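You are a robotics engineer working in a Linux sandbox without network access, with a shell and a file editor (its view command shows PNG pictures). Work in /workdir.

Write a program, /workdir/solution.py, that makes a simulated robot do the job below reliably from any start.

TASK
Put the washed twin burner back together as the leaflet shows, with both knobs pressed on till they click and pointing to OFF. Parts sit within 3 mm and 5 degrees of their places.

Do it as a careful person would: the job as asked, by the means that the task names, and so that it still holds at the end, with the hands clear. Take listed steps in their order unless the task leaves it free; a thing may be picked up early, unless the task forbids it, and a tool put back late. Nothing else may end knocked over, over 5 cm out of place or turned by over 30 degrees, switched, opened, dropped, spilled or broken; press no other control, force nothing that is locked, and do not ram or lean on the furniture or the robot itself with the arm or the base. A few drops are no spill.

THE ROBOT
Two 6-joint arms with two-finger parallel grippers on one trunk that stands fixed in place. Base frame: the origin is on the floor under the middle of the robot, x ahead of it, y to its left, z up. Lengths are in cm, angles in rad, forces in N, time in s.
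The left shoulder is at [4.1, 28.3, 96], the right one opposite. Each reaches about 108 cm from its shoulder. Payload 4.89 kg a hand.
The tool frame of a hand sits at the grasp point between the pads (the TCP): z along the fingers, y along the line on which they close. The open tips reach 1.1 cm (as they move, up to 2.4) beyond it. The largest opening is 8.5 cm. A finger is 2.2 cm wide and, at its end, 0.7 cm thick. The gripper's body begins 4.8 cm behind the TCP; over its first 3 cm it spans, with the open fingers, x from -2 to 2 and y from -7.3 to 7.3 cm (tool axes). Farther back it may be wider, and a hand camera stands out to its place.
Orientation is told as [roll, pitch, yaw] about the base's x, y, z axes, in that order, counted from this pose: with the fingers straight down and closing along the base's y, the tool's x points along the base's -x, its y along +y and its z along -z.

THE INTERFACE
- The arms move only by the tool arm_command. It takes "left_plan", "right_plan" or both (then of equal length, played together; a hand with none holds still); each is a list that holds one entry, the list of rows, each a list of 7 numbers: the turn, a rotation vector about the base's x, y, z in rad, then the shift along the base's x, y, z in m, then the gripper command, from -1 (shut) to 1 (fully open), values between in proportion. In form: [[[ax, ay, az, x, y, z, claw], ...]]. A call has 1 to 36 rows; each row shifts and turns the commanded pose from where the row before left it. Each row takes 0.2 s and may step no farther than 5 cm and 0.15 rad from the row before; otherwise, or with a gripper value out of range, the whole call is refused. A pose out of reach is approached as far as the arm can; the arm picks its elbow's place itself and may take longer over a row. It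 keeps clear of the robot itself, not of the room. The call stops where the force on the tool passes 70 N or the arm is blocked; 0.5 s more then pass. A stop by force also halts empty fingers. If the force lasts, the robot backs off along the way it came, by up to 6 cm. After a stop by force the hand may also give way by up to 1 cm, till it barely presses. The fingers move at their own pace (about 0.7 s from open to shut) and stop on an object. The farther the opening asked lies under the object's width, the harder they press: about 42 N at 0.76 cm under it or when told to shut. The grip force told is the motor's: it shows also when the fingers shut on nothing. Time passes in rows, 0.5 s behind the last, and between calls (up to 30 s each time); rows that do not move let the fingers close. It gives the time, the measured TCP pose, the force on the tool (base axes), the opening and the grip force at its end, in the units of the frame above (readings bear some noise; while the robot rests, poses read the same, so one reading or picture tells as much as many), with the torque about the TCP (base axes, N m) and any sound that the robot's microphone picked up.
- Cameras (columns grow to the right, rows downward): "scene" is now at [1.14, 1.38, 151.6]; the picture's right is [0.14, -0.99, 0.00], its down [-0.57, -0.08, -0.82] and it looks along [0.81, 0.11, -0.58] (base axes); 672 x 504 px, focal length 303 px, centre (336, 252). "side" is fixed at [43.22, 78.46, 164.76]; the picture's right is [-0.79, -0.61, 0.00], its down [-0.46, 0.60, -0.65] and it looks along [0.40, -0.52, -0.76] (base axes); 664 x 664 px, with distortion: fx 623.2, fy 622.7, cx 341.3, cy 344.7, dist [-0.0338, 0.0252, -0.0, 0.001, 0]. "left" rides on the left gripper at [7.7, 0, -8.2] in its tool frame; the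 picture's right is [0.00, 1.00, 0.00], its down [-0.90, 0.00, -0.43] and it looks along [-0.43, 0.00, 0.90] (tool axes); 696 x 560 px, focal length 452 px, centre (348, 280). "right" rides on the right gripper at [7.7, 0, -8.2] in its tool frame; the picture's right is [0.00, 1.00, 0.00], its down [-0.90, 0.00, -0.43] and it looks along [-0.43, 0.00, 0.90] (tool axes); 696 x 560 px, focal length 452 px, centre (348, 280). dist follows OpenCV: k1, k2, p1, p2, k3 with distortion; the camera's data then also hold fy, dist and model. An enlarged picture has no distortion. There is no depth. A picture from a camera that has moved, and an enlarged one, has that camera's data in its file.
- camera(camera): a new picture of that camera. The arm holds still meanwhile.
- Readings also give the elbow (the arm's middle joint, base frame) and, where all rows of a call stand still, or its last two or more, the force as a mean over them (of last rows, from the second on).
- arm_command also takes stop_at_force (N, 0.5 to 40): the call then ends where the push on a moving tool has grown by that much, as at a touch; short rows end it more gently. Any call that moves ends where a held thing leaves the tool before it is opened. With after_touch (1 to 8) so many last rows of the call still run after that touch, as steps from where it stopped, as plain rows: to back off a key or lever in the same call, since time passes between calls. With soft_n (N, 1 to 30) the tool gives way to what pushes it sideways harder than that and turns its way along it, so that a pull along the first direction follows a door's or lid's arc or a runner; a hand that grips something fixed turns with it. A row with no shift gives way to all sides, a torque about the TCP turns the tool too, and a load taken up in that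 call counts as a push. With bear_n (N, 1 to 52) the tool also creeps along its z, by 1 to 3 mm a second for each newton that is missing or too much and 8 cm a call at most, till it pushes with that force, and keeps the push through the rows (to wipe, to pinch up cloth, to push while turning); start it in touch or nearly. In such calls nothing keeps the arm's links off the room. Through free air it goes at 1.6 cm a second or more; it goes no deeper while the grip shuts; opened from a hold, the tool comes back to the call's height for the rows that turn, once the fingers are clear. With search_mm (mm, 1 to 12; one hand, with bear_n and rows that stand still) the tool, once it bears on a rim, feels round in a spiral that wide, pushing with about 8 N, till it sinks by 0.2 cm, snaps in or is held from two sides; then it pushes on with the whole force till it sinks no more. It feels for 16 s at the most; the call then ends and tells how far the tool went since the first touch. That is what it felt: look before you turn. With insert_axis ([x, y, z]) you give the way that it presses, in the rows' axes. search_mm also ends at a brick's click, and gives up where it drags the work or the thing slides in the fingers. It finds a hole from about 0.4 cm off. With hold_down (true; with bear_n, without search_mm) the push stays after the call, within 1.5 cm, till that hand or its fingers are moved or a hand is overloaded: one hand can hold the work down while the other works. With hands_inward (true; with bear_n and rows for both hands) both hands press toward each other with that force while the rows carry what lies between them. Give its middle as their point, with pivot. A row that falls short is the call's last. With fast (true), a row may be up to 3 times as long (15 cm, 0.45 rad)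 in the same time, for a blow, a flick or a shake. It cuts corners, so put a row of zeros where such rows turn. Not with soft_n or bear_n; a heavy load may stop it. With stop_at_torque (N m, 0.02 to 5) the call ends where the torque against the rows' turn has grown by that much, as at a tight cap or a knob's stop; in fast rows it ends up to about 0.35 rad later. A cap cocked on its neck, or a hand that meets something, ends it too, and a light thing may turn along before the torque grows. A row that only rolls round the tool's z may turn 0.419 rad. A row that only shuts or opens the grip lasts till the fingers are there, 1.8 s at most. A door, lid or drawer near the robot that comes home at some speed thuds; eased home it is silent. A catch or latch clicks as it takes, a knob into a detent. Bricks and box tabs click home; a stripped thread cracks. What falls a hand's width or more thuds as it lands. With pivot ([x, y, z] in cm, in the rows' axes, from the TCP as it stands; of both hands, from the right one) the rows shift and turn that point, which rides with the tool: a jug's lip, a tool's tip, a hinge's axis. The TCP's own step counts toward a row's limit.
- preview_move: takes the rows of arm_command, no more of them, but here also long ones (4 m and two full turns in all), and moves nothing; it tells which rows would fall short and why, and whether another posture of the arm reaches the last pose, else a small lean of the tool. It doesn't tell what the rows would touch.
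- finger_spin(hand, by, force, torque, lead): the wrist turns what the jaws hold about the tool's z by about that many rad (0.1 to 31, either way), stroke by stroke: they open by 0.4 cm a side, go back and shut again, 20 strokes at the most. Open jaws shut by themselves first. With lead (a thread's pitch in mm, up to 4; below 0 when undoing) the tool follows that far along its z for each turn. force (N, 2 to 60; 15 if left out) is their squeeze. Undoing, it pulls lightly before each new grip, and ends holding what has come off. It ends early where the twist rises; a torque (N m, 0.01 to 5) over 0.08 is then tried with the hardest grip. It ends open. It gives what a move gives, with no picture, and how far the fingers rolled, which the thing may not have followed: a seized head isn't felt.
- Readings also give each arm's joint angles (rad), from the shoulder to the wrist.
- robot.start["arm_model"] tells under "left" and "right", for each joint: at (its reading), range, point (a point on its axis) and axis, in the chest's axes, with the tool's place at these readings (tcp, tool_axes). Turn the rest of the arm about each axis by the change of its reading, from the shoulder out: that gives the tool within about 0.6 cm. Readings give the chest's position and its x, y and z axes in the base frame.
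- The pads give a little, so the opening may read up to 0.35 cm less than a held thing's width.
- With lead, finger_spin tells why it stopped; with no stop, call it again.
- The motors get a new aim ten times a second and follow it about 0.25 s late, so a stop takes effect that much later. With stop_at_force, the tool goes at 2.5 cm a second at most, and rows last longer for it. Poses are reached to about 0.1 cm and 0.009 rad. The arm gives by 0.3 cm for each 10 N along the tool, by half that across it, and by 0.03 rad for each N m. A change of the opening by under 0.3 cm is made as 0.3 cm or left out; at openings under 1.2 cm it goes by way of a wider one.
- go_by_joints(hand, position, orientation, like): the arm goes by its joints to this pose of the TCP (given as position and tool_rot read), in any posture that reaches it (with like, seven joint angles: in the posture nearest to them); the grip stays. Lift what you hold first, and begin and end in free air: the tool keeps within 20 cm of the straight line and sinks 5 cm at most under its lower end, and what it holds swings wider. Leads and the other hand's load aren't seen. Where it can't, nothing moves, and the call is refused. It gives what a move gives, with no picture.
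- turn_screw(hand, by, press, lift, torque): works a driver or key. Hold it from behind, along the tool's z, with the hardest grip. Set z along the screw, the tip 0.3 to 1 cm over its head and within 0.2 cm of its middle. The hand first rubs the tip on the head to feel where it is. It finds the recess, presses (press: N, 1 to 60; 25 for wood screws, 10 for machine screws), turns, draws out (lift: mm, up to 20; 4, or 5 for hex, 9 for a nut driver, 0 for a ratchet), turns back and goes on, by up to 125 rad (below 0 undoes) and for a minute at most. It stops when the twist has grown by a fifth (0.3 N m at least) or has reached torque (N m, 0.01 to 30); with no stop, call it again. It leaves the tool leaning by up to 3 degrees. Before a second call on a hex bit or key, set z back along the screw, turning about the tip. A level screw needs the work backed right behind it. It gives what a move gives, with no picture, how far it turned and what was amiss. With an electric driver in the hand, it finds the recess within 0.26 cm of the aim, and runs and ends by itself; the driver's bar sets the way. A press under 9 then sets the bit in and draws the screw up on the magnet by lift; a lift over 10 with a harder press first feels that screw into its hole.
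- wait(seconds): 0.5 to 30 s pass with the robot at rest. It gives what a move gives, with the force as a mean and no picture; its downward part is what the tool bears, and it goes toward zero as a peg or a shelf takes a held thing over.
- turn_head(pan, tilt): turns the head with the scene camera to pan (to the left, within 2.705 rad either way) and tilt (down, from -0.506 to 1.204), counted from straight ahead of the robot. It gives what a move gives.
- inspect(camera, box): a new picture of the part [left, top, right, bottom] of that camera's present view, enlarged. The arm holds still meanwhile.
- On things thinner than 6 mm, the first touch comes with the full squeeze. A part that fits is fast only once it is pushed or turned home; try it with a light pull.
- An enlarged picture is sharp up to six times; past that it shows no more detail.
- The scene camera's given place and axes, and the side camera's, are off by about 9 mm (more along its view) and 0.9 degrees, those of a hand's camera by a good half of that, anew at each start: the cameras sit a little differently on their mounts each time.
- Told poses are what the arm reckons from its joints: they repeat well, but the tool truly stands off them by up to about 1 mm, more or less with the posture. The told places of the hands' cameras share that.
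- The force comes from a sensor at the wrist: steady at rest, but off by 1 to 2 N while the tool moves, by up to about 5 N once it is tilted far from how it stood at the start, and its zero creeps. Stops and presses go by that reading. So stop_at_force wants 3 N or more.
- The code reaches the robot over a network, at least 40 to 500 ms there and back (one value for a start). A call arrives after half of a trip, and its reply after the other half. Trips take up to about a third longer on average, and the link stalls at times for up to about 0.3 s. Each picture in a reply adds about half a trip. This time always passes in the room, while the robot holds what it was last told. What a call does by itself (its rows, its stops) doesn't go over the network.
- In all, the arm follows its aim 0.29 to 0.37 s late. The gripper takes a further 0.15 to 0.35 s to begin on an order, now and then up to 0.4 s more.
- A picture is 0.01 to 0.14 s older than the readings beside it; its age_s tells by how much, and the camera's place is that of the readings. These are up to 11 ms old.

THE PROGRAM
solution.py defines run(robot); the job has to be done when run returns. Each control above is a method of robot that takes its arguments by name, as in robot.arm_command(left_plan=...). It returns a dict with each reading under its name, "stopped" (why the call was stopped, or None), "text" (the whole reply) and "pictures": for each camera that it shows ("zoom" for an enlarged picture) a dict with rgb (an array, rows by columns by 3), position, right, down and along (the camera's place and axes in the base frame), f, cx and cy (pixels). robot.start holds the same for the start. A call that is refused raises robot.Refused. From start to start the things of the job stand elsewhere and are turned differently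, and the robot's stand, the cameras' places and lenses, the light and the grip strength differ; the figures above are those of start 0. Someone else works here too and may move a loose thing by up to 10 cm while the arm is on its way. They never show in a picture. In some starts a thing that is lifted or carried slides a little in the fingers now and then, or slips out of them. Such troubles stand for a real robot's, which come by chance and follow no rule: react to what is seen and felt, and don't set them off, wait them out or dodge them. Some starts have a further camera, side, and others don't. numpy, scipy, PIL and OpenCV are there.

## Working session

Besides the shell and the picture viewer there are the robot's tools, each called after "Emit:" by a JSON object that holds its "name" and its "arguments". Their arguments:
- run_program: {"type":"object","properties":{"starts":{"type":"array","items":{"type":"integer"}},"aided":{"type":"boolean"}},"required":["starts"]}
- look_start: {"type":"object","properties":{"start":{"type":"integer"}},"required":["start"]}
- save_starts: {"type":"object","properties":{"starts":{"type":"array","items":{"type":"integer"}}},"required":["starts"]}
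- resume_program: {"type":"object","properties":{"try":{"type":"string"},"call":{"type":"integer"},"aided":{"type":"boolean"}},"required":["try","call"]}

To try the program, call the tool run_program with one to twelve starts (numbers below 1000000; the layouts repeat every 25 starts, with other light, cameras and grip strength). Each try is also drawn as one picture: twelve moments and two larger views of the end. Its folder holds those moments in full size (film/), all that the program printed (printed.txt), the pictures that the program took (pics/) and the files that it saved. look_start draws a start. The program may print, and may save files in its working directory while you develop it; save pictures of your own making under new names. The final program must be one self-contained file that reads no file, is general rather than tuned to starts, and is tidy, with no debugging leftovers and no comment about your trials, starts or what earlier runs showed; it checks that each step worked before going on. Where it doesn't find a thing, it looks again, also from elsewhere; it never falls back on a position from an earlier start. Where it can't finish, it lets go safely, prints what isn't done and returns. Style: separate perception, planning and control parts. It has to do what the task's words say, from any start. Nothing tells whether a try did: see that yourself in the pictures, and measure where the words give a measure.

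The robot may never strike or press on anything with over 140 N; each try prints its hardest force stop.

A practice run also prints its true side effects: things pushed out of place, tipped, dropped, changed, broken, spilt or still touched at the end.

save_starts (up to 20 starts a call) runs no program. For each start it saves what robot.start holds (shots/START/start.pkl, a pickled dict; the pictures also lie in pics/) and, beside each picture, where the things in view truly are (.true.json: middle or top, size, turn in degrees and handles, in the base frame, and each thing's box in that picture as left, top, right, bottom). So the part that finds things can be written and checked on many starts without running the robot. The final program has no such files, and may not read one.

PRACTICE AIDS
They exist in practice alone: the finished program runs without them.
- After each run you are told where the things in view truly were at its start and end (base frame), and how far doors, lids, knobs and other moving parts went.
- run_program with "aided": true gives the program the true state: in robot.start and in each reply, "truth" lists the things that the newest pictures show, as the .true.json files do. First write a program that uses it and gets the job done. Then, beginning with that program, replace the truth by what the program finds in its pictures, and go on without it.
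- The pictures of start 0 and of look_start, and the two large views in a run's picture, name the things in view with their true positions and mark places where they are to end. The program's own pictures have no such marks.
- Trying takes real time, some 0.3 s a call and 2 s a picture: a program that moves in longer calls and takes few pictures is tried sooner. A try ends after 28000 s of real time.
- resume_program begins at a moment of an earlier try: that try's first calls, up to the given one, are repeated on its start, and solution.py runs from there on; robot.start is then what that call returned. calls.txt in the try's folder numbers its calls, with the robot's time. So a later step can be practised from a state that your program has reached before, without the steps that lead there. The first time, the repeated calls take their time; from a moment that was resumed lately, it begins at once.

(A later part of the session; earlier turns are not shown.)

```bash
cd /workdir; ls; wc -l dev/src/*.py; cat dev/src/a_geometry.py dev/src/b_shapes.py
```

```text
dev
pics
runs
shots
solution.py
start0
view
  116 dev/src/a_geometry.py
  273 dev/src/b_shapes.py
  450 dev/src/c_perception.py
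  358 dev/src/d_planning.py
  385 dev/src/e_control.py
 1582 total
"""Reassembles a twin gas burner with a two-armed robot.

The file has five sections: geometry, the shapes of the parts, perception, planning and control.
Lengths are in cm, angles in rad and forces in N.
"""
import contextlib
import copy
import dataclasses
import functools
import itertools
import math
from dataclasses import dataclass

import cv2
import numpy as np
from scipy.spatial.transform import Rotation

# ======================================================================================================
# Geometry
# ======================================================================================================

UP = np.array([0.0, 0.0, 1.0])
FINGERS_DOWN = np.diag([-1.0, 1.0, -1.0])


def rotation(vector):
    return Rotation.from_rotvec(vector).as_matrix()


def rotation_vector(matrix):
    return Rotation.from_matrix(matrix).as_rotvec()


def about_z(angle):
    c, s = math.cos(angle), math.sin(angle)
    return np.array([[c, -s, 0.0], [s, c, 0.0], [0.0, 0.0, 1.0]])


def wrap(angle, period=2 * math.pi):
    return (angle + period / 2) % period - period / 2


def unit(vectors):
    return vectors / (np.linalg.norm(vectors, axis=-1, keepdims=True) + 1e-12)


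def tool_axes(azimuth, tilt):
    """Fingers down, tilted so that the hand's camera rises, then turned about the vertical."""
    return about_z(azimuth) @ rotation([0.0, tilt, 0.0]) @ FINGERS_DOWN


def twist_and_swing(matrix):
    """Splits a rotation into a lean (a level rotation vector) followed by a turn about the vertical."""
    twist = math.atan2(matrix[1, 0] - matrix[0, 1], matrix[0, 0] + matrix[1, 1])
    return twist, rotation_vector(about_z(-twist) @ matrix)


class Pose:
    """A rigid frame: axes R (as columns) and origin p."""

    def __init__(self, R=np.eye(3), p=(0.0, 0.0, 0.0)):
        self.R, self.p = np.array(R, float), np.array(p, float)

    @classmethod
    def level(cls, x, y, z, yaw=0.0):
        return cls(about_z(yaw), (x, y, z))

    def __matmul__(self, other):
        return Pose(self.R @ other.R, self.R @ other.p + self.p)

    def inverse(self):
        return Pose(self.R.T, -self.R.T @ self.p)

    def apply(self, points):
        return np.asarray(points, float) @ self.R.T + self.p

    def local(self, points):
        return (np.asarray(points, float) - self.p) @ self.R

    def shifted(self, shift):
        return Pose(self.R, self.p + shift)

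    def raised(self, height):
        return self.shifted(height * UP)

    def turned(self, angle):
        return Pose(self.R @ about_z(angle), self.p)

    def nudged(self, step):
        """Moved by a shift and a rotation vector about its own origin, both in the outer axes."""
        return Pose(rotation(step[3:]) @ self.R, self.p + step[:3])

    def step_from(self, other):
        return np.concatenate([self.p - other.p, rotation_vector(self.R @ other.R.T)])

    @property
    def yaw(self):
        return twist_and_swing(self.R)[0]

    @property
    def lean(self):
        return math.acos(np.clip(self.R[2, 2], -1.0, 1.0))


def box_surface(low, high, spacing):
    """Points that cover the faces of an axis-aligned box."""
    low, high = np.minimum(low, high), np.maximum(low, high)
    axes = [np.linspace(a, b, int(math.ceil((b - a) / spacing)) + 1) for a, b in zip(low, high)]
    points = np.stack(np.meshgrid(*axes), -1).reshape(-1, 3)
    return points[(np.isclose(points, low) | np.isclose(points, high)).any(1)]


def circle_points(radius, z, count, x=0.0, y=0.0):
    angles = (np.arange(count) + 0.5) * 2 * math.pi / count
    return np.stack([x + radius * np.cos(angles), y + radius * np.sin(angles), np.full(count, float(z))], 1)


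# ======================================================================================================
# Shapes of the burner, its parts and the gripper
# ======================================================================================================


@dataclass
class Tube:
    """An upright solid ring; a cylinder where the inner radius is zero."""
    inner: float
    outer: float
    bottom: float
    top: float
    x: float = 0.0
    y: float = 0.0

    def blocks(self, points, eye, slack):
        rays = eye - points
        rise = np.where(np.abs(rays[:, 2]) < 1e-6, 1e-6, rays[:, 2])
        a, b = (self.bottom + slack - points[:, 2]) / rise, (self.top - slack - points[:, 2]) / rise
        enter, leave = np.clip(np.minimum(a, b), 0, 1), np.clip(np.maximum(a, b), 0, 1)
        start, run = points[:, :2] - (self.x, self.y), rays[:, :2]
        nearest = np.clip(-(start * run).sum(1) / ((run * run).sum(1) + 1e-12), enter, leave)
        radii = [np.linalg.norm(start + t[:, None] * run, axis=1) for t in (nearest, enter, leave)]
        in_wall = np.maximum(radii[1], radii[2]) > self.inner + slack if self.inner else True
        return (leave > enter) & (radii[0] < self.outer - slack) & in_wall

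    def surface(self, spacing):
        radii = np.linspace(self.inner, self.outer, int(math.ceil((self.outer - self.inner) / spacing)) + 1)
        return np.vstack([circle_points(r, z, int(2 * math.pi * r / spacing) + 3, self.x, self.y)
                          for r in radii for z in (self.bottom, self.top)])


@dataclass
class Block:
    """A solid box, turned about the shape's axis."""
    low: tuple
    high: tuple
    yaw: float = 0.0

    def blocks(self, points, eye, slack):
        axes = about_z(self.yaw)
        start, rays = points @ axes, (eye - points) @ axes
        rays = np.where(np.abs(rays) < 1e-6, 1e-6, rays)
        a, b = (np.add(self.low, slack) - start) / rays, (np.subtract(self.high, slack) - start) / rays
        return np.minimum(np.maximum(a, b).min(1), 1) > np.maximum(np.minimum(a, b).max(1), 0)

    def surface(self, spacing):
        return box_surface(self.low, self.high, spacing) @ about_z(self.yaw).T


class Shape:
    """A rigid thing: solids that hide and collide, and edges that show in a picture.

    The origin is at the bottom of its axis. It looks the same after a turn by 2 pi / symmetry (0: any turn).
    Its first solid is the widest. rims: (radius, z) of circular edges round the axis; lines: polylines;
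    rods: cylinders seen in outline.
    """

    def __init__(self, name, solids, rims=(), lines=(), rods=(), symmetry=1, colour=None, spacing=0.25):
        self.name, self.solids, self.rods, self.symmetry, self.colour = name, solids, rods, symmetry, colour
        self.waist = solids[0]
        self.keyed = symmetry in (1, 4)
        pieces = [self._along(loop(r, z, max(16, int(2 * math.pi * r / spacing))), math.inf) for r, z in rims]
        self.rim_count = sum(len(points) for points, _ in pieces)
        pieces += [self._along(np.asarray(line, float), spacing) for line in lines]
        self.points, self.tangents = (np.vstack(column) for column in zip(*pieces))
        self.skin = np.vstack([solid.surface(0.25) for solid in solids])
        self.hull = np.vstack([solid.surface(0.9) for solid in solids])
        self.radius = np.linalg.norm(self.skin[:, :2], axis=1).max()
        self.small = self.radius < 6.0

    @property
    def middle(self):
        return np.array([0.0, 0.0, (self.waist.bottom + self.waist.top) / 2])

    @property
    def core(self):
        """Points inside the widest solid, which show the part's colour from any side."""
        return circle_points(max((self.waist.inner + self.waist.outer) / 2, self.waist.outer - 0.9), self.middle[2], 24)

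    @staticmethod
    def _along(line, spacing):
        points, tangents = [], []
        for a, b in zip(line[:-1], line[1:]):
            count = max(1, round(np.linalg.norm(b - a) / spacing))
            points += [a + (b - a) * (i + 0.5) / count for i in range(count)]
            tangents += [unit(b - a)] * count
        return np.array(points), np.array(tangents)

    def turns(self):
        """Turns about its axis that make no difference to how it is held or seated."""
        return np.linspace(0, 2 * math.pi, self.symmetry if self.keyed else 72, endpoint=False)

    def hides(self, points, eye, slack=0.04):
        hidden = np.zeros(len(points), bool)
        for solid in self.solids:
            hidden |= solid.blocks(points, eye, slack)
        return hidden

    def outline(self, eye, rims_only=False):
        """The edge points, with their tangents, that show from the eye (all in the shape's frame)."""
        if rims_only:
            points, tangents = self.points[:self.rim_count], self.tangents[:self.rim_count]
        else:
            pieces = [(self.points, self.tangents)]
            for rod in self.rods:
                dx, dy = eye[0] - rod.x, eye[1] - rod.y
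                if math.hypot(dx, dy) > 0.12 * abs(eye[2]) + rod.outer:
                    for side in (-1, 1):
                        angle = math.atan2(dy, dx) + side * math.acos(rod.outer / math.hypot(dx, dy))
                        x, y = rod.x + rod.outer * math.cos(angle), rod.y + rod.outer * math.sin(angle)
                        pieces.append(self._along(np.array([(x, y, rod.bottom), (x, y, rod.top)]), 0.25))
            points, tangents = (np.vstack(column) for column in zip(*pieces))
        shown = ~self.hides(points, eye)
        return points[shown], tangents[shown]


def loop(radius, z, count, x=0.0, y=0.0):
    """A closed polyline whose sides touch the circle at their middles."""
    corners = circle_points(radius / math.cos(math.pi / count), z, count, x, y)
    return np.vstack([corners, corners[:1]])


def rectangle(x0, x1, half_width, z, yaw=0.0):
    corners = [(x0, -half_width), (x1, -half_width), (x1, half_width), (x0, half_width), (x0, -half_width)]
    return np.array([(x, y, z) for x, y in corners]) @ about_z(yaw).T


COLOURS = TABLE_COLOUR, BLACK, GREY, BLUE, BRASS = range(5)
BURNER_HEIGHT = 7.0
WELLS = {"large": (-11.2, 2.7), "small": (11.2, 2.7)}
WELL_RADIUS = 5.96
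SPINDLES = [(-4.5, -8.9), (4.5, -8.9)]
PIN_OFFSET = 3.7


def burner_shape():
    """Its frame lies on the top plate, x along the length, y to the rear."""
    solids = [Block((-22, -12.5, -BURNER_HEIGHT), (22, 12.5, -1.2)),
              Block((-22, -12.5, -1.2), (22, -3.3, 0)), Block((-22, 8.7, -1.2), (22, 12.5, 0))]
    solids += [Block((x0, -3.3, -1.2), (x1, 8.7, 0)) for x0, x1 in ((-22, -17.2), (-5.2, 5.2), (17.2, 22))]
    lines, rods = [rectangle(-22, 22, 12.5, 0)], []
    for x, y in WELLS.values():
        well = loop(5.93, 0, 20) @ about_z(math.pi / 20).T + (x, y, 0)
        lines += [well, loop(1.8, -0.4, 28, x, y), loop(0.78, 0.85, 20, x, y), loop(0.99, 0.85, 20, x, y)]
        rods.append(Tube(0, 0.25, -0.2, 2.3, x, y + PIN_OFFSET))
        solids += [Tube(6.05, 8.5, -1.2, 0, x, y), Tube(0, 1.8, -1.2, -0.4, x, y), Tube(0, 1.15, -0.4, 0.75, x, y),
                   Tube(0, 0.25, -1.2, 2.4, x, y + PIN_OFFSET)]
    for x, y in SPINDLES:
        lines += [loop(0.9, 0.3, 28, x, y), loop(0.2, 1.58, 10, x, y)]
        rods.append(Tube(0, 0.3, 0.4, 1.45, x, y))
        solids += [Tube(0, 0.9, 0, 0.3, x, y), Tube(0, 0.3, 0.3, 1.55, x, y)]
    return Shape("burner", solids, lines=lines, rods=rods, spacing=0.8)


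def pan_shape():
    solids = [Tube(5.62, 7.4, 1.1, 1.35), Tube(7.19, 7.4, 1.1, 2.1), Tube(5.4, 5.7, 0.3, 1.1), Tube(4.67, 5.4, 0, 0.25)]
    return Shape("drip pan", solids, rims=[(7.4, 2.1), (7.19, 2.1), (7.4, 1.1), (4.67, 0.25), (4.67, 0), (5.62, 1.35)],
                 symmetry=0, colour=BLUE, spacing=0.5)


def head_shape(size, radius):
    boss = radius - 0.82
    solids = [Tube(1.27, radius, 0.95, 2.2), Tube(1.27, 1.8, 0, 0.95), Tube(1.27, boss - 0.04, 2.2, 2.8),
              Tube(0.415, 0.78, 1.0, 1.6, PIN_OFFSET), Block((radius - 0.1, -0.37, 1.0), (3.1, 0.37, 1.55))]
    rims = [(radius, 2.2), (radius, 0.95), (1.27, 2.8), (1.8, 0), (1.27, 0)] + ([(boss - 0.08, 2.8)] if boss > 1.7 else [])
    eye = [loop(0.77, 1.58, 24, PIN_OFFSET), loop(0.415, 1.6, 16, PIN_OFFSET), loop(0.77, 1.0, 24, PIN_OFFSET)]
    return Shape(f"{size} burner head", solids, rims=rims, lines=eye, colour=GREY)


def ring_shape(size, radius, teeth):
    inner = radius - 0.72
    tops = [rectangle(inner, radius - 0.02, 0.14, 1.3, 2 * math.pi * k / teeth) for k in range(teeth)]
    return Shape(f"{size} flame ring", [Tube(inner, radius, 0, 1.3)], rims=[(radius, 0), (inner, 0)], lines=tops,
                 symmetry=teeth, colour=BRASS, spacing=0.35)


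def cap_shape(size, radius):
    solids = [Tube(0, radius, 0.6, 1.37), Tube(0, radius - 0.85, 0, 0.6)]
    return Shape(f"{size} burner cap", solids, rims=[(radius - 0.02, 1.37), (radius, 0.6), (radius - 0.85, 0)],
                 symmetry=0, colour=BLACK)


def stand_shape():
    solids, lines = [Tube(7.6, 8.3, 0, 0.9)], []
    for yaw in np.arange(4) * math.pi / 2:
        solids += [Block((4.0, -0.3, 3.8), (8.35, 0.3, 4.8), yaw), Block((7.5, -0.3, 0.9), (8.3, 0.3, 3.8), yaw)]
        lines.append(rectangle(4.0, 8.33, 0.29, 4.78, yaw))
    return Shape("pan stand", solids, rims=[(8.3, 0.9), (8.3, 0), (7.6, 0.9), (7.6, 0)], lines=lines, symmetry=4,
                 colour=BLACK, spacing=0.5)


def knob_shape():
    """Its white mark points along x."""
    solids = [Tube(0, 1.8, 0, 1.25), Block((-1.8, -0.5, 1.25), (1.8, 0.5, 2.75))]
    mark, bar = rectangle(0.4, 1.58, 0.16, 2.83), rectangle(-1.76, 1.76, 0.47, 2.73)
    return Shape("knob", solids, rims=[(1.8, 1.25), (1.8, 0), (0.33, 0)], lines=[mark, bar], colour=BLACK, spacing=0.12)


BURNER, PAN, STAND, KNOB = burner_shape(), pan_shape(), stand_shape(), knob_shape()
RADII = {"large": 2.9, "small": 2.2}
HEADS = {size: head_shape(size, radius) for size, radius in RADII.items()}
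RINGS = {size: ring_shape(size, RADII[size], teeth) for size, teeth in (("large", 30), ("small", 24))}
CAPS = {size: cap_shape(size, radius) for size, radius in RADII.items()}


@dataclass(eq=False)
class Thing:
    shape: Shape
    pose: Pose

    @property
    def middle(self):
        return self.pose.apply(self.shape.middle)


@dataclass(eq=False)
class Seat:
    """Where a part belongs (in the burner's frame), and the seat of the part that centres it."""
    shape: Shape
    place: Pose
    guide: "Seat" = None
    part: Thing = None
    attempts: int = 0

    def holds(self, part, burner):
        """Whether the part sits here, with the burner at this pose."""
        offset = (burner @ self.place).inverse() @ part.pose
        turn = wrap(offset.yaw, 2 * math.pi / self.shape.symmetry) if self.shape.keyed else 0.0
        return (part.shape is self.shape and np.linalg.norm(offset.p[:2]) < 0.25 and abs(offset.p[2]) < 0.28
                and offset.lean < 0.06 and abs(turn) < 0.065)


def leaflet_steps():
    """The pairs of seats, in the leaflet's order."""
    rear = math.pi / 2
    pans = {s: Seat(PAN, Pose.level(*WELLS[s], -1.17)) for s in WELLS}
    heads = {s: Seat(HEADS[s], Pose.level(*WELLS[s], -0.4, rear)) for s in WELLS}
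    rings = {s: Seat(RINGS[s], Pose.level(*WELLS[s], 1.8), heads[s]) for s in WELLS}
    caps = {s: Seat(CAPS[s], Pose.level(*WELLS[s], 2.5), rings[s]) for s in WELLS}
    stands = {s: Seat(STAND, Pose.level(*WELLS[s], 0.0, math.pi / 4), pans[s]) for s in WELLS}
    knobs = [Seat(KNOB, Pose.level(x, y, 0.3, rear)) for x, y in SPINDLES]
    return [list(step.values()) for step in (pans, heads, rings, caps, stands)] + [knobs]


FULL_GAP = 8.53
FINGER_HALF_WIDTH = 1.1
CAMERA_PLACE, CAMERA_AXIS = np.array([7.7, 0.0, -8.2]), np.array([-0.43, 0.0, 0.903])


def tip_depth(gap):
    """How far the fingertips reach beyond the TCP; they swing forward as they close."""
    return math.sqrt(5.75 ** 2 - (3.7 - (FULL_GAP - gap) / 2) ** 2) - 3.3


def finger_boxes(gap, side):
    """Pad, finger, link and knuckle on one side, as pairs of opposite corners in the tool frame."""
    y, tip = gap / 2, tip_depth(gap)
    return [((-FINGER_HALF_WIDTH, side * y, tip - 3.8), (FINGER_HALF_WIDTH, side * (y + 0.7), tip)),
            ((-0.75, side * (y + 0.7), tip - 4.2), (0.75, side * (y + 1.35), tip - 0.65)),
            ((-2.0, side * (y + 0.4), tip - 6.0), (2.0, side * (y + 1.6), tip - 3.7)),
            ((-1.4, side * (y + 0.7), tip - 6.5), (1.4, side * (y + 3.15), tip - 4.3))]


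def body_boxes(gap):
    """Palm, couplers, motor, connector, camera and wrist."""
    half = max(6.2, gap / 2 + 3.15)
    return [((-2.0, -4.2, -9.5), (2.0, 4.2, -4.8)), ((-1.4, -half, -9.7), (1.4, half, -4.8)),
            ((-3.75, -3.75, -16.0), (3.75, 3.75, -9.5)),
            ((-5.5, -1.5, -12.3), (-3.3, 1.5, -8.0)), ((6.3, -1.7, -11.5), (9.8, 1.7, -7.8)),
            ((-6.0, -6.0, -20.0), (6.0, 6.0, -16.0))]
```

```bash
cd /workdir; cat dev/src/c_perception.py
```

```text
# ======================================================================================================
# Perception: pictures, model fitting, camera calibration and the search for things
# ======================================================================================================


class Grid:
    """A level raster over the space in front of the robot."""

    def __init__(self, low, high, pitch):
        self.low, self.pitch = np.array(low, float), pitch
        self.xy = np.stack(np.meshgrid(*(np.arange(a, b, pitch) for a, b in zip(low, high)), indexing="ij"), -1)
        self.shape = self.xy.shape[:2]

    def at_height(self, z):
        return np.dstack([self.xy, np.full(self.shape, z)])

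    def cells(self, points):
        index = np.rint((points[..., :2] - self.low) / self.pitch).astype(int)
        return np.clip(index[..., 0], 0, self.shape[0] - 1), np.clip(index[..., 1], 0, self.shape[1] - 1)

    def disc(self, radius, inner=-1.0):
        half = int(math.ceil(radius / self.pitch))
        distance = np.hypot(*np.mgrid[-half:half + 1, -half:half + 1]) * self.pitch
        return ((distance <= radius + self.pitch / 4) & (distance > inner)).astype(np.uint8)

    def peaks(self, values, count, apart):
        """The places of the highest finite values that lie this far apart."""
        values, found = values.copy(), []
        while len(found) < count and np.isfinite(values.max()):
            found.append(self.xy[np.unravel_index(values.argmax(), self.shape)])
            values[np.linalg.norm(self.xy - found[-1], axis=2) < apart] = -np.inf
        return found


TABLE_GRID = Grid((35, -85), (140, 100), 0.25)
USUAL_TABLE_HEIGHT = 75.0


class World:
    """What is known of the scene."""

    def __init__(self):
        self.table = USUAL_TABLE_HEIGHT
        self.burner = None
        self.parts = []
        self.tabletop = np.zeros(TABLE_GRID.shape, bool)
        self.clutter = np.zeros(TABLE_GRID.shape)

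    def things(self, *without):
        return [thing for thing in [self.burner] + self.parts if thing not in without]

    def heights(self, *without):
        """The height of the known things, and of the table between them, over each cell."""
        heights = np.full(TABLE_GRID.shape, self.table, np.float32)
        for thing in self.things(*without):
            points = thing.pose.apply(thing.shape.skin)
            np.maximum.at(heights, TABLE_GRID.cells(points), points[:, 2].astype(np.float32))
        return cv2.morphologyEx(heights, cv2.MORPH_CLOSE, TABLE_GRID.disc(0.25))


def clearance(points, heights):
    return (points[..., 2] - heights[TABLE_GRID.cells(points)]).min(-1)


def nearby(things, place, distance):
    return [thing for thing in things if np.linalg.norm(thing.pose.p - place) < thing.shape.radius + distance]


def told_pose(picture):
    u, _, vt = np.linalg.svd(np.stack([picture["right"], picture["down"], picture["along"]], 1))
    return Pose(u @ vt, picture["position"])


class Camera:
    """A hand's camera: its told mount in the tool frame, the correction of that, and how it renders colours."""

    def __init__(self, picture, tool):
        self.mount = tool.inverse() @ told_pose(picture)
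        self.correction = Pose()
        self.steel = self.tabletop = None


class View:
    """One picture of a hand's camera."""

    def __init__(self, picture, camera, gap):
        self.camera, self.told, self.gap = camera, told_pose(picture), gap
        self.tool = self.told @ camera.mount.inverse()
        self.focal, self.centre = picture["f"], np.array([picture["cx"], picture["cy"]]) - 0.5
        self.image = cv2.GaussianBlur(np.asarray(picture["rgb"], np.float32), (0, 0), 0.7)
        self.free = self._free_pixels()
        gx, gy = (cv2.Sobel(self.image, cv2.CV_32F, *order, scale=0.125) for order in ((1, 0), (0, 1)))
        energy = (gx * gx + gy * gy).sum(2)
        self.noise = max(0.8, math.sqrt(np.median(energy[self.free])))
        directions = np.dstack([(gx * gx - gy * gy).sum(2), 2 * (gx * gy).sum(2)])
        self._edge_fields = {0: directions * (self.free / (energy + (4 * self.noise) ** 2))[..., None]}

    @property
    def pose(self):
        return self.told @ self.camera.correction

    def project(self, points):
        local = self.pose.local(points)
        return local[..., :2] / np.maximum(local[..., 2:], 1.0) * self.focal + self.centre

    def scale_at(self, point):
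        """Pixels per cm."""
        return self.focal / max(5.0, self.pose.local(point)[2])

    def _free_pixels(self):
        """Where the picture shows neither the fingers nor its own border."""
        taken = np.ones(self.image.shape[:2], np.uint8)
        taken[1:-1, 1:-1] = 0
        for side in (-1, 1):
            boxes = [self.project(self.tool.apply(box_surface(*box, 99))) for box in finger_boxes(self.gap, side)]
            for group in (boxes[:2], boxes[2:]):
                cv2.fillConvexPoly(taken, cv2.convexHull(np.rint(np.vstack(group)).astype(np.int32)), 1)
        return cv2.dilate(taken, np.ones((9, 9), np.uint8)) == 0

    def sample(self, layer, pixels):
        """The layer's values at these pixels; beyond the picture, those of its border."""
        index = np.rint(pixels).astype(int)
        return layer[np.clip(index[..., 1], 0, layer.shape[0] - 1), np.clip(index[..., 0], 0, layer.shape[1] - 1)]

    def shows(self, points, hiders):
        """Which of the points lie in the picture with nothing known in front of them."""
        shown = self.sample(self.free, self.project(points))
        for other in hiders:
            local, eye = other.pose.local(points[shown]), other.pose.local(self.pose.p)
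            hidden = np.linalg.norm(np.cross(unit(eye - local), local), axis=1) < other.shape.radius + 3.0
            hidden[hidden] = other.shape.hides(local[hidden], eye, -0.03)
            shown[shown] = ~hidden
        return shown

    def tints(self):
        """For each pixel the logarithms of red over green, of blue over green and of green."""
        red, green, blue = cv2.split(np.log(cv2.GaussianBlur(self.image, (0, 0), 0.9) + 4.0))
        return np.dstack([red - green, blue - green, green])

    def colours(self):
        tints, green = self.tints(), (self.camera.tabletop - self.camera.steel)[:2]
        hue, light = tints[..., :2] - self.camera.steel[:2], tints[..., 2] - self.camera.tabletop[2]
        tests = {BRASS: (hue[..., 1] < -0.25) & (hue[..., 0] > 0.0), BLUE: hue[..., 1] - hue[..., 0] > 0.13,
                 TABLE_COLOUR: (hue @ green > 0.5 * green @ green) & (light > -1.0), BLACK: light < -0.6}
        return np.select(list(tests.values()), list(tests), GREY).astype(np.uint8)

    def edge_field(self, blur):
        """Edge directions as doubled-angle vectors of about unit length, spread over this many pixels."""
        level = max(0, round(2 * math.log2(max(blur, 1.0))))
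        if level not in self._edge_fields:
            sigma = 2 ** (level / 2)
            self._edge_fields[level] = cv2.GaussianBlur(self._edge_fields[0], (0, 0), sigma) * math.hypot(1, sigma / 1.5)
        return self._edge_fields[level]

    def outline(self, shape, pose, hiders=(), rims_only=False):
        """The shape's edge points that show here (in its own frame), their pixels and their normals."""
        points, tangents = shape.outline(pose.local(self.pose.p), rims_only)
        placed = pose.apply(points)
        pixels, shown = self.project(placed), self.shows(placed, nearby(hiders, pose.p, shape.radius + 12.0))
        along = unit(self.project(pose.apply(points + 0.01 * tangents)) - pixels)
        return points[shown], pixels[shown], (along[:, ::-1] * (-1, 1))[shown]

    def edges_across(self, pixels, normals, reach):
        """Along each normal, the offset and the strength (in units of noise) of the likeliest edge."""
        steps = np.arange(-reach - 1.5, reach + 1.51, 0.5)
        lines = pixels[:, None] + steps[:, None] * normals[:, None]
        profile = sum(cv2.remap(self.image, (lines + k * normals[:, None, ::-1] * (-1, 1)).astype(np.float32), None,
                                cv2.INTER_CUBIC) for k in (-1, 0, 1)) / 3
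        slope = np.linalg.norm(profile[:, 2:] - profile[:, :-2], axis=2) / self.noise
        before, at, after = slope[:, :-2], slope[:, 1:-1], slope[:, 2:]
        peak = (at >= after) & (at > before) & self.sample(self.free, lines[:, 2:-2])
        merit = peak * np.sqrt(at) * np.exp(-0.5 * (steps[2:-2] / (0.6 * reach)) ** 2)
        best = (np.arange(len(pixels)), merit.argmax(1))
        a, b, c = before[best], at[best], after[best]
        return steps[2:-2][best[1]] + 0.25 * (a - c) / np.minimum(a - 2 * b + c, -1e-6), b * (merit[best] > 0)


class Match:
    """The edges of a picture that lie near a shape's outline."""

    def __init__(self, view, shape, pose, reach, hiders=(), rims_only=False):
        self.view = view
        self.points, pixels, self.normals = view.outline(shape, pose, hiders, rims_only)
        reach = max(2.0, reach * view.scale_at(pose.p))
        offsets, strength = view.edges_across(pixels, self.normals, reach) if len(pixels) else (np.zeros(0), np.zeros(0))
        self.found = pixels + offsets[:, None] * self.normals
        self.weights = np.clip((strength - 2.0) / 8.0, 0, 1)
        self.softness = max(0.6, reach / 4)
        self.hits = int(((np.abs(offsets) < 1.0 + 0.02 * view.scale_at(pose.p)) & (strength > 2.5)).sum())

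    def equations(self, pose):
        """Weighted residuals, and their derivatives by the shape's pose and by the camera's correction."""
        camera = self.view.pose
        placed = pose.apply(self.points)
        local = camera.local(placed)
        errors = ((self.view.project(placed) - self.found) * self.normals).sum(1)
        slant = (self.normals * local[:, :2]).sum(1) / local[:, 2]
        pull = np.column_stack([self.normals, -slant]) * (self.view.focal / local[:, 2:])
        outer = pull @ camera.R.T
        by_pose = np.hstack([outer, np.cross(placed - pose.p, outer)])
        by_camera = -np.hstack([pull, np.cross(local, pull)])
        root = np.sqrt(self.weights / (1 + (errors / self.softness) ** 2)) / 2.0
        return errors * root, by_pose * root[:, None], by_camera * root[:, None]


@dataclass
class Fit:
    """A fitted pose, the share of the outline that lies on edges, and the number of outline points in view."""
    pose: Pose
    support: float
    seen: int


def leeway(shift, turn, axes=np.eye(3)):
    """The weight of a pose's prior, from the spreads expected along and about these axes."""
    frame = np.kron(np.eye(2), axes)
    return frame @ np.diag(np.concatenate([shift, turn]) ** -2.0) @ frame.T


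def upright(height=0.05, yaw=0.2):
    return leeway((1.0, 1.0, height), (0.001, 0.001, yaw))


def fit(shape, guess, views, prior, hiders=(), reaches=(0.3, 0.15, 0.07), rims_only=False, anchor=None, camera=None):
    """Moves the shape until its outline lies on the pictures' edges; given a camera, corrects that as well."""
    pose, anchor = guess, anchor or guess
    camera_prior = leeway((0.4, 0.4, 0.6), (0.012, 0.012, 0.012)) if camera else np.eye(6)
    for reach in reaches:
        matches = [Match(view, shape, pose, reach, hiders, rims_only) for view in views]
        for _ in range(4):
            errors, by_pose, by_camera = (np.concatenate(c) for c in zip(*(m.equations(pose) for m in matches)))
            slopes = np.hstack([by_pose, by_camera * (camera is not None)])
            weight = np.block([[prior, np.zeros((6, 6))], [np.zeros((6, 6)), camera_prior]])
            drift = np.concatenate([pose.step_from(anchor), (camera.correction if camera else Pose()).step_from(Pose())])
            step = -np.linalg.solve(slopes.T @ slopes + weight, slopes.T @ errors + weight @ drift)
            pose = pose.nudged(step[:6])
            if camera:
                camera.correction = camera.correction @ Pose().nudged(step[6:])
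    matches = [Match(view, shape, pose, 0.07, hiders, rims_only) for view in views]
    seen = sum(len(m.points) for m in matches)
    return Fit(pose, sum(m.hits for m in matches) / max(seen, 1), seen)


def edge_scores(shape, pose, shifts, views, blur, hiders=(), rims_only=False):
    """How well the outline lies on edges of its own direction at each shift of the pose, from 0 to about 1."""
    total, count = np.zeros(len(shifts)), 0
    for view in views:
        points, _, normals = view.outline(shape, pose, hiders, rims_only)
        doubled = np.column_stack([normals[:, 0] ** 2 - normals[:, 1] ** 2, 2 * normals[:, 0] * normals[:, 1]])
        field = view.edge_field(blur * view.scale_at(pose.p))
        total += (view.sample(field, view.project(pose.apply(points) + shifts[:, None])) * doubled).sum((1, 2))
        count += len(points)
    return total / max(count, 20)


def level_shifts(extent, step):
    steps = np.arange(-round(extent / step), round(extent / step) + 1) * step
    shifts = np.array([(x, y, 0.0) for x in steps for y in steps])
    return shifts[np.linalg.norm(shifts, axis=1) <= extent + step / 2]


def best_turn(shape, pose, views, hiders, any_turn=False):
    """The pose, turned about the part's own axis to where its whole outline fits best."""
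    if not shape.symmetry:
        return pose
    span, near = math.pi / shape.symmetry if any_turn or not shape.keyed else 0.3, level_shifts(0.25, 0.08)
    angles = np.linspace(-span, span, 2 * int(math.ceil(span * shape.radius / 0.15)) + 1)
    scores = np.array([edge_scores(shape, pose.turned(angle), near, views, 0.05, hiders) for angle in angles])
    turn, shift = np.unravel_index(scores.argmax(), scores.shape)
    return pose.turned(angles[turn]).shifted(near[shift])


def locate(shape, guess, views, extent, hiders=()):
    """Finds a part that lies as guessed, within this distance of the guess."""
    prior = upright() if guess.lean < 0.01 else leeway((1.0, 1.0, 0.15), (0.05, 0.05, 0.1))
    shifts = level_shifts(extent, 0.12)
    pose = guess.shifted(shifts[edge_scores(shape, guess, shifts, views, 0.08, hiders, rims_only=True).argmax()])
    return fit(shape, best_turn(shape, pose, views, hiders), views, prior, hiders, reaches=(0.2, 0.1, 0.07))


def find_burner(views, table):
    """Looks for two wells the right distance apart and fits the burner to the best such pair."""
    grid, spacing = Grid((55, -50), (125, 65), 0.6), math.dist(*WELLS.values())
    candidates = []
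    for top in table + BURNER_HEIGHT + np.array([-3.0, 0.0, 3.0]):
        rim = circle_points(WELL_RADIUS, top, 36)
        scores = np.zeros(grid.shape)
        for view in views:
            pixels = view.project(grid.at_height(0.0)[:, :, None] + rim)
            along = unit(np.roll(pixels, 1, 2) - np.roll(pixels, -1, 2))
            field = view.sample(view.edge_field(3.0), pixels)
            scores += (field[..., 0] * (along[..., 1] ** 2 - along[..., 0] ** 2) - 2 * field[..., 1] * along.prod(-1)).mean(2)
        for a, b in itertools.permutations(grid.peaks(scores, 8, 4.0), 2):
            if abs(math.dist(a, b) - spacing) < 2.5:
                pose = Pose.level(*(a + b) / 2, top, math.atan2(b[1] - a[1], b[0] - a[0]))
                pose = pose.shifted(pose.R @ (0.0, -WELLS["large"][1], 0.0))
                candidates.append((edge_scores(BURNER, pose, np.zeros((1, 3)), views, 0.5)[0], pose))
    fits = [fit(BURNER, pose, views, upright(3.0), reaches=(2.0, 1.2, 0.6, 0.4))
            for _, pose in sorted(candidates, key=lambda c: -c[0])[:4]]
    return max(fits, key=lambda f: f.support, default=None)


def calibrate(camera, views, burner):
    """Corrects the camera's mount until all its views agree on the burner."""
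    return fit(BURNER, burner, views, upright(3.0), reaches=(1.5, 1.0, 0.6, 0.3, 0.15, 0.08), camera=camera)


def learn_colours(camera, views, world):
    """Notes how the steel of the burner and the table round it look to this camera."""
    plate = world.burner.pose.apply([(x, y, 0.1) for x in range(-20, 21, 2) for y in (-11, -6, -5, 11)])
    table = world.burner.pose.apply([(x, y, -BURNER_HEIGHT) for x in range(-30, 31, 2) for y in range(-20, 17, 2)])
    camera.steel, camera.tabletop = (
        np.median(np.vstack([view.sample(view.tints(), view.project(points[view.shows(points, [world.burner])]))
                             for view in views]), 0) for points in (plate, table))


def colour_share(points, colour, views, hiders):
    """For each point, the share of the views showing it in which it has this colour, and how many those are."""
    hits, count = np.zeros(points.shape[:-1], np.float32), np.zeros(points.shape[:-1], np.float32)
    for view in views:
        shown = view.shows(points, hiders)
        hits[shown] += view.sample(view.colours, view.project(points[shown])) == colour
        count += shown
    return hits / np.maximum(count, 1), count


def map_table(world, views):
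    """Finds the table's extent, and how tall whatever else stands on it can be."""
    share, count = colour_share(TABLE_GRID.at_height(world.table), TABLE_COLOUR, views, world.things())
    bare = cv2.morphologyEx((share > 0.3).astype(np.uint8), cv2.MORPH_OPEN, TABLE_GRID.disc(2.0))
    extent = cv2.fillConvexPoly(np.zeros_like(bare), cv2.convexHull(cv2.findNonZero(bare)), 1)
    covered = cv2.morphologyEx(extent & (share <= 0.3) & (count > 0), cv2.MORPH_OPEN, TABLE_GRID.disc(0.75)) > 0
    world.tabletop, world.clutter = extent > 0, np.zeros(TABLE_GRID.shape)
    for height in np.arange(2.0, 31.0, 2.0):
        world.clutter[covered] = height
        points = TABLE_GRID.at_height(world.table + height)[covered]
        covered[covered] = colour_share(points, TABLE_COLOUR, views, [])[0] == 0


def attitudes(shape, flat):
    """Rotations in which a part may lie: upright and upside down, or else leaning in every way."""
    if flat:
        return [np.eye(3), rotation([math.pi, 0.0, 0.0])]
    leans = (7, 14, 22, 32, 45, 60, 75, 90, 110, 131, 150, 165) if shape.small else (4, 8, 13, 19, 26, 35, 45, 60, 75)
    return [about_z(azimuth) @ rotation([lean, 0.0, 0.0]) for lean in np.radians(leans)
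            for azimuth in np.linspace(0, 2 * math.pi, int(8 + 12 * math.sin(lean)), endpoint=False)]


class Search:
    """The search for a part that lies anywhere and anyhow, on the table or on other things."""
    CONVINCING, PLAUSIBLE = 0.55, 0.35

    def __init__(self, shape, views, world):
        self.shape, self.views, self.world = shape, views, world
        heights, disc = world.heights(), TABLE_GRID.disc(0.35)
        self.lowest, self.highest = cv2.erode(heights, disc), cv2.dilate(heights, disc)
        self.ground = cv2.morphologyEx(heights, cv2.MORPH_OPEN, TABLE_GRID.disc(1.0))

    def likely_places(self, region, count):
        """Where a spot of the part's size and colour stands out from what is round it."""
        waist, share = self.shape.waist, np.zeros(TABLE_GRID.shape, np.float32)
        wider = cv2.dilate(region.astype(np.uint8), np.ones((1 + 8 * int(waist.outer + 2),) * 2, np.uint8)) > 0
        points = np.dstack([TABLE_GRID.xy, self.ground + 0.8])[wider]
        alike = [thing for thing in self.world.parts if thing.shape.colour == self.shape.colour]
        share[wider] = colour_share(points, self.shape.colour, self.views, [self.world.burner] + alike)[0]
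        body = TABLE_GRID.disc(waist.outer, waist.inner - 0.3)
        surround = TABLE_GRID.disc(waist.outer + 1.8, waist.outer + 0.6)
        inside, outside = (cv2.filter2D(share, -1, kernel / kernel.sum()) for kernel in (body, surround))
        return TABLE_GRID.peaks(np.where(region & (inside - outside > 0.08), inside - outside, -np.inf), count, waist.outer)

    def views_of(self, place, count=3):
        """The views that show most of the place, the nearer ones first."""
        centre = np.append(place[:2], self.ground[TABLE_GRID.cells(place)] + 1.0)
        points = centre + circle_points(self.shape.waist.outer, 0.0, 16)
        merits = [view.shows(points, [self.world.burner]).mean() ** 2 * view.scale_at(centre) for view in self.views]
        return [self.views[i] for i in np.argsort(merits)[::-1][:count] if merits[i] > 0]

    def guesses(self, place, extent, flat):
        """For each attitude, the resting pose near the place in which the rims lie best on edges: (score, pose)."""
        shape, views = self.shape, self.views_of(place)
        step = 0.14 + 0.04 * shape.radius if flat else 0.2 + 0.07 * shape.radius
        for attitude in attitudes(shape, flat):
            pose, shifts = Pose(attitude, np.append(place, 0.0) - attitude @ shape.middle), level_shifts(extent, step)
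            sunk = -clearance(pose.apply(shape.hull[::3]) + shifts[:, None], self.lowest)
            shifts[:, 2] = sunk
            for level in np.unique(np.rint((sunk - sunk.min()) / 4.0)):
                some = shifts[np.rint((sunk - sunk.min()) / 4.0) == level]
                base = some[np.linalg.norm(some[:, :2], axis=1).argmin()]
                scores = edge_scores(shape, pose.shifted(base), some - base, views, 0.5 * step, [self.world.burner], True)
                yield scores.max(), pose.shifted(some[scores.argmax()])

    def refine(self, pose):
        """The pose fitted to the pictures, and its merit: the edges' support, less what speaks against it."""
        shape, views, hiders = self.shape, self.views_of(pose.p, 4), self.world.things()
        if not views:
            return Fit(pose, 0.0, 0)
        loose = leeway((1.0, 1.0, 0.4), (0.12, 0.12, 0.12))
        pose = fit(shape, pose, views, loose, hiders, (0.25 + 0.05 * shape.radius, 0.3, 0.15), rims_only=True).pose
        found = fit(shape, best_turn(shape, pose, views, hiders, any_turn=True), views, loose, hiders, (0.2, 0.1, 0.07))
        hull = found.pose.apply(shape.hull)
        astray = max(0.0, -clearance(hull, self.lowest) - 0.25, clearance(hull, self.highest) - 0.25)
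        share, count = colour_share(found.pose.apply(shape.core), shape.colour, views, hiders)
        coloured = (share * count).sum() / max(count.sum(), 8)
        merit = found.support * min(1.0, found.seen / 60, 0.2 + 1.1 * coloured) - 0.5 * min(astray, 0.6)
        return Fit(self.levelled(found.pose), merit, found.seen)

    def levelled(self, pose):
        """A pose that is all but level, made level and laid on what is right under it."""
        pole = math.copysign(1.0, pose.R[2, 2]) * UP
        if pose.R[:, 2] @ pole < math.cos(0.06 if self.shape.small else 0.025):
            return pose
        pose = Pose(rotation(np.cross(pose.R[:, 2], pole)) @ pose.R, pose.p)
        gap = clearance(pose.apply(self.shape.hull), self.lowest)
        return pose.raised(-gap) if abs(gap) < 0.35 else pose

    def best_of(self, guesses, count):
        ranked = sorted(guesses, key=lambda guess: -guess[0])[:count]
        return max((self.refine(pose) for _, pose in ranked), key=lambda found: found.support, default=Fit(Pose(), 0.0, 0))

    def run(self, region, hints=(), leaning=True):
        """The best fit in the region. Round each hint, every place is tried whatever its colour."""
        places = self.likely_places(region, 4)
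        tiles = [hint[:2] + shift[:2] for hint in hints for shift in level_shifts(8.0, 4.0)]
        flat = [guess for place in places for guess in self.guesses(place, 1.5, True)]
        tiled = [guess for tile in tiles for guess in self.guesses(tile, 3.0, True)]
        fits = [self.best_of(flat, 4), self.best_of(tiled, 4)]
        if leaning and max(found.support for found in fits) < self.CONVINCING + 0.15:
            places = places[:3] + [fits[1].pose.apply(self.shape.middle)[:2]] * bool(tiled)
            fits += [self.best_of(self.guesses(place, 1.5, False), 5) for place in places]
        return max(fits, key=lambda found: found.support)


def measure_load(load, view):
    """The held part's pose in the tool frame; it may have slid along the pads or turned between them."""
    tool, shape = view.tool, load.shape
    prior = leeway((0.4, 0.15, 0.3), (0.06 if shape is PAN else 0.02, 0.08, 0.04), tool.R)
    found = fit(shape, tool @ load.pose, [view], prior, reaches=(0.3, 0.2, 0.1, 0.06))
    if found.support < 0.55:
        pads = tool @ Pose(p=(0.0, 0.0, tip_depth(view.gap) - 0.5))
        axis = np.eye(3)[0 if shape is PAN else 1]
        turned = [pads @ Pose(rotation(angle * axis)) @ pads.inverse() @ tool @ load.pose
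                  for angle in np.arange(-0.3, 0.31, 0.025)]
        slides = np.array([(x, 0.0, z) for x in np.arange(-1.2, 1.21, 0.1) for z in np.arange(-0.3, 1.0, 0.15)]) @ tool.R.T
        scores = np.array([edge_scores(shape, pose, slides, [view], 0.08) for pose in turned])
        turn, slide = np.unravel_index(scores.argmax(), scores.shape)
        again = fit(shape, turned[turn].shifted(slides[slide]), [view], prior, reaches=(0.2, 0.1, 0.06))
        found = max(found, again, key=lambda f: f.support)
    return Fit(tool.inverse() @ found.pose, found.support, found.seen)
```

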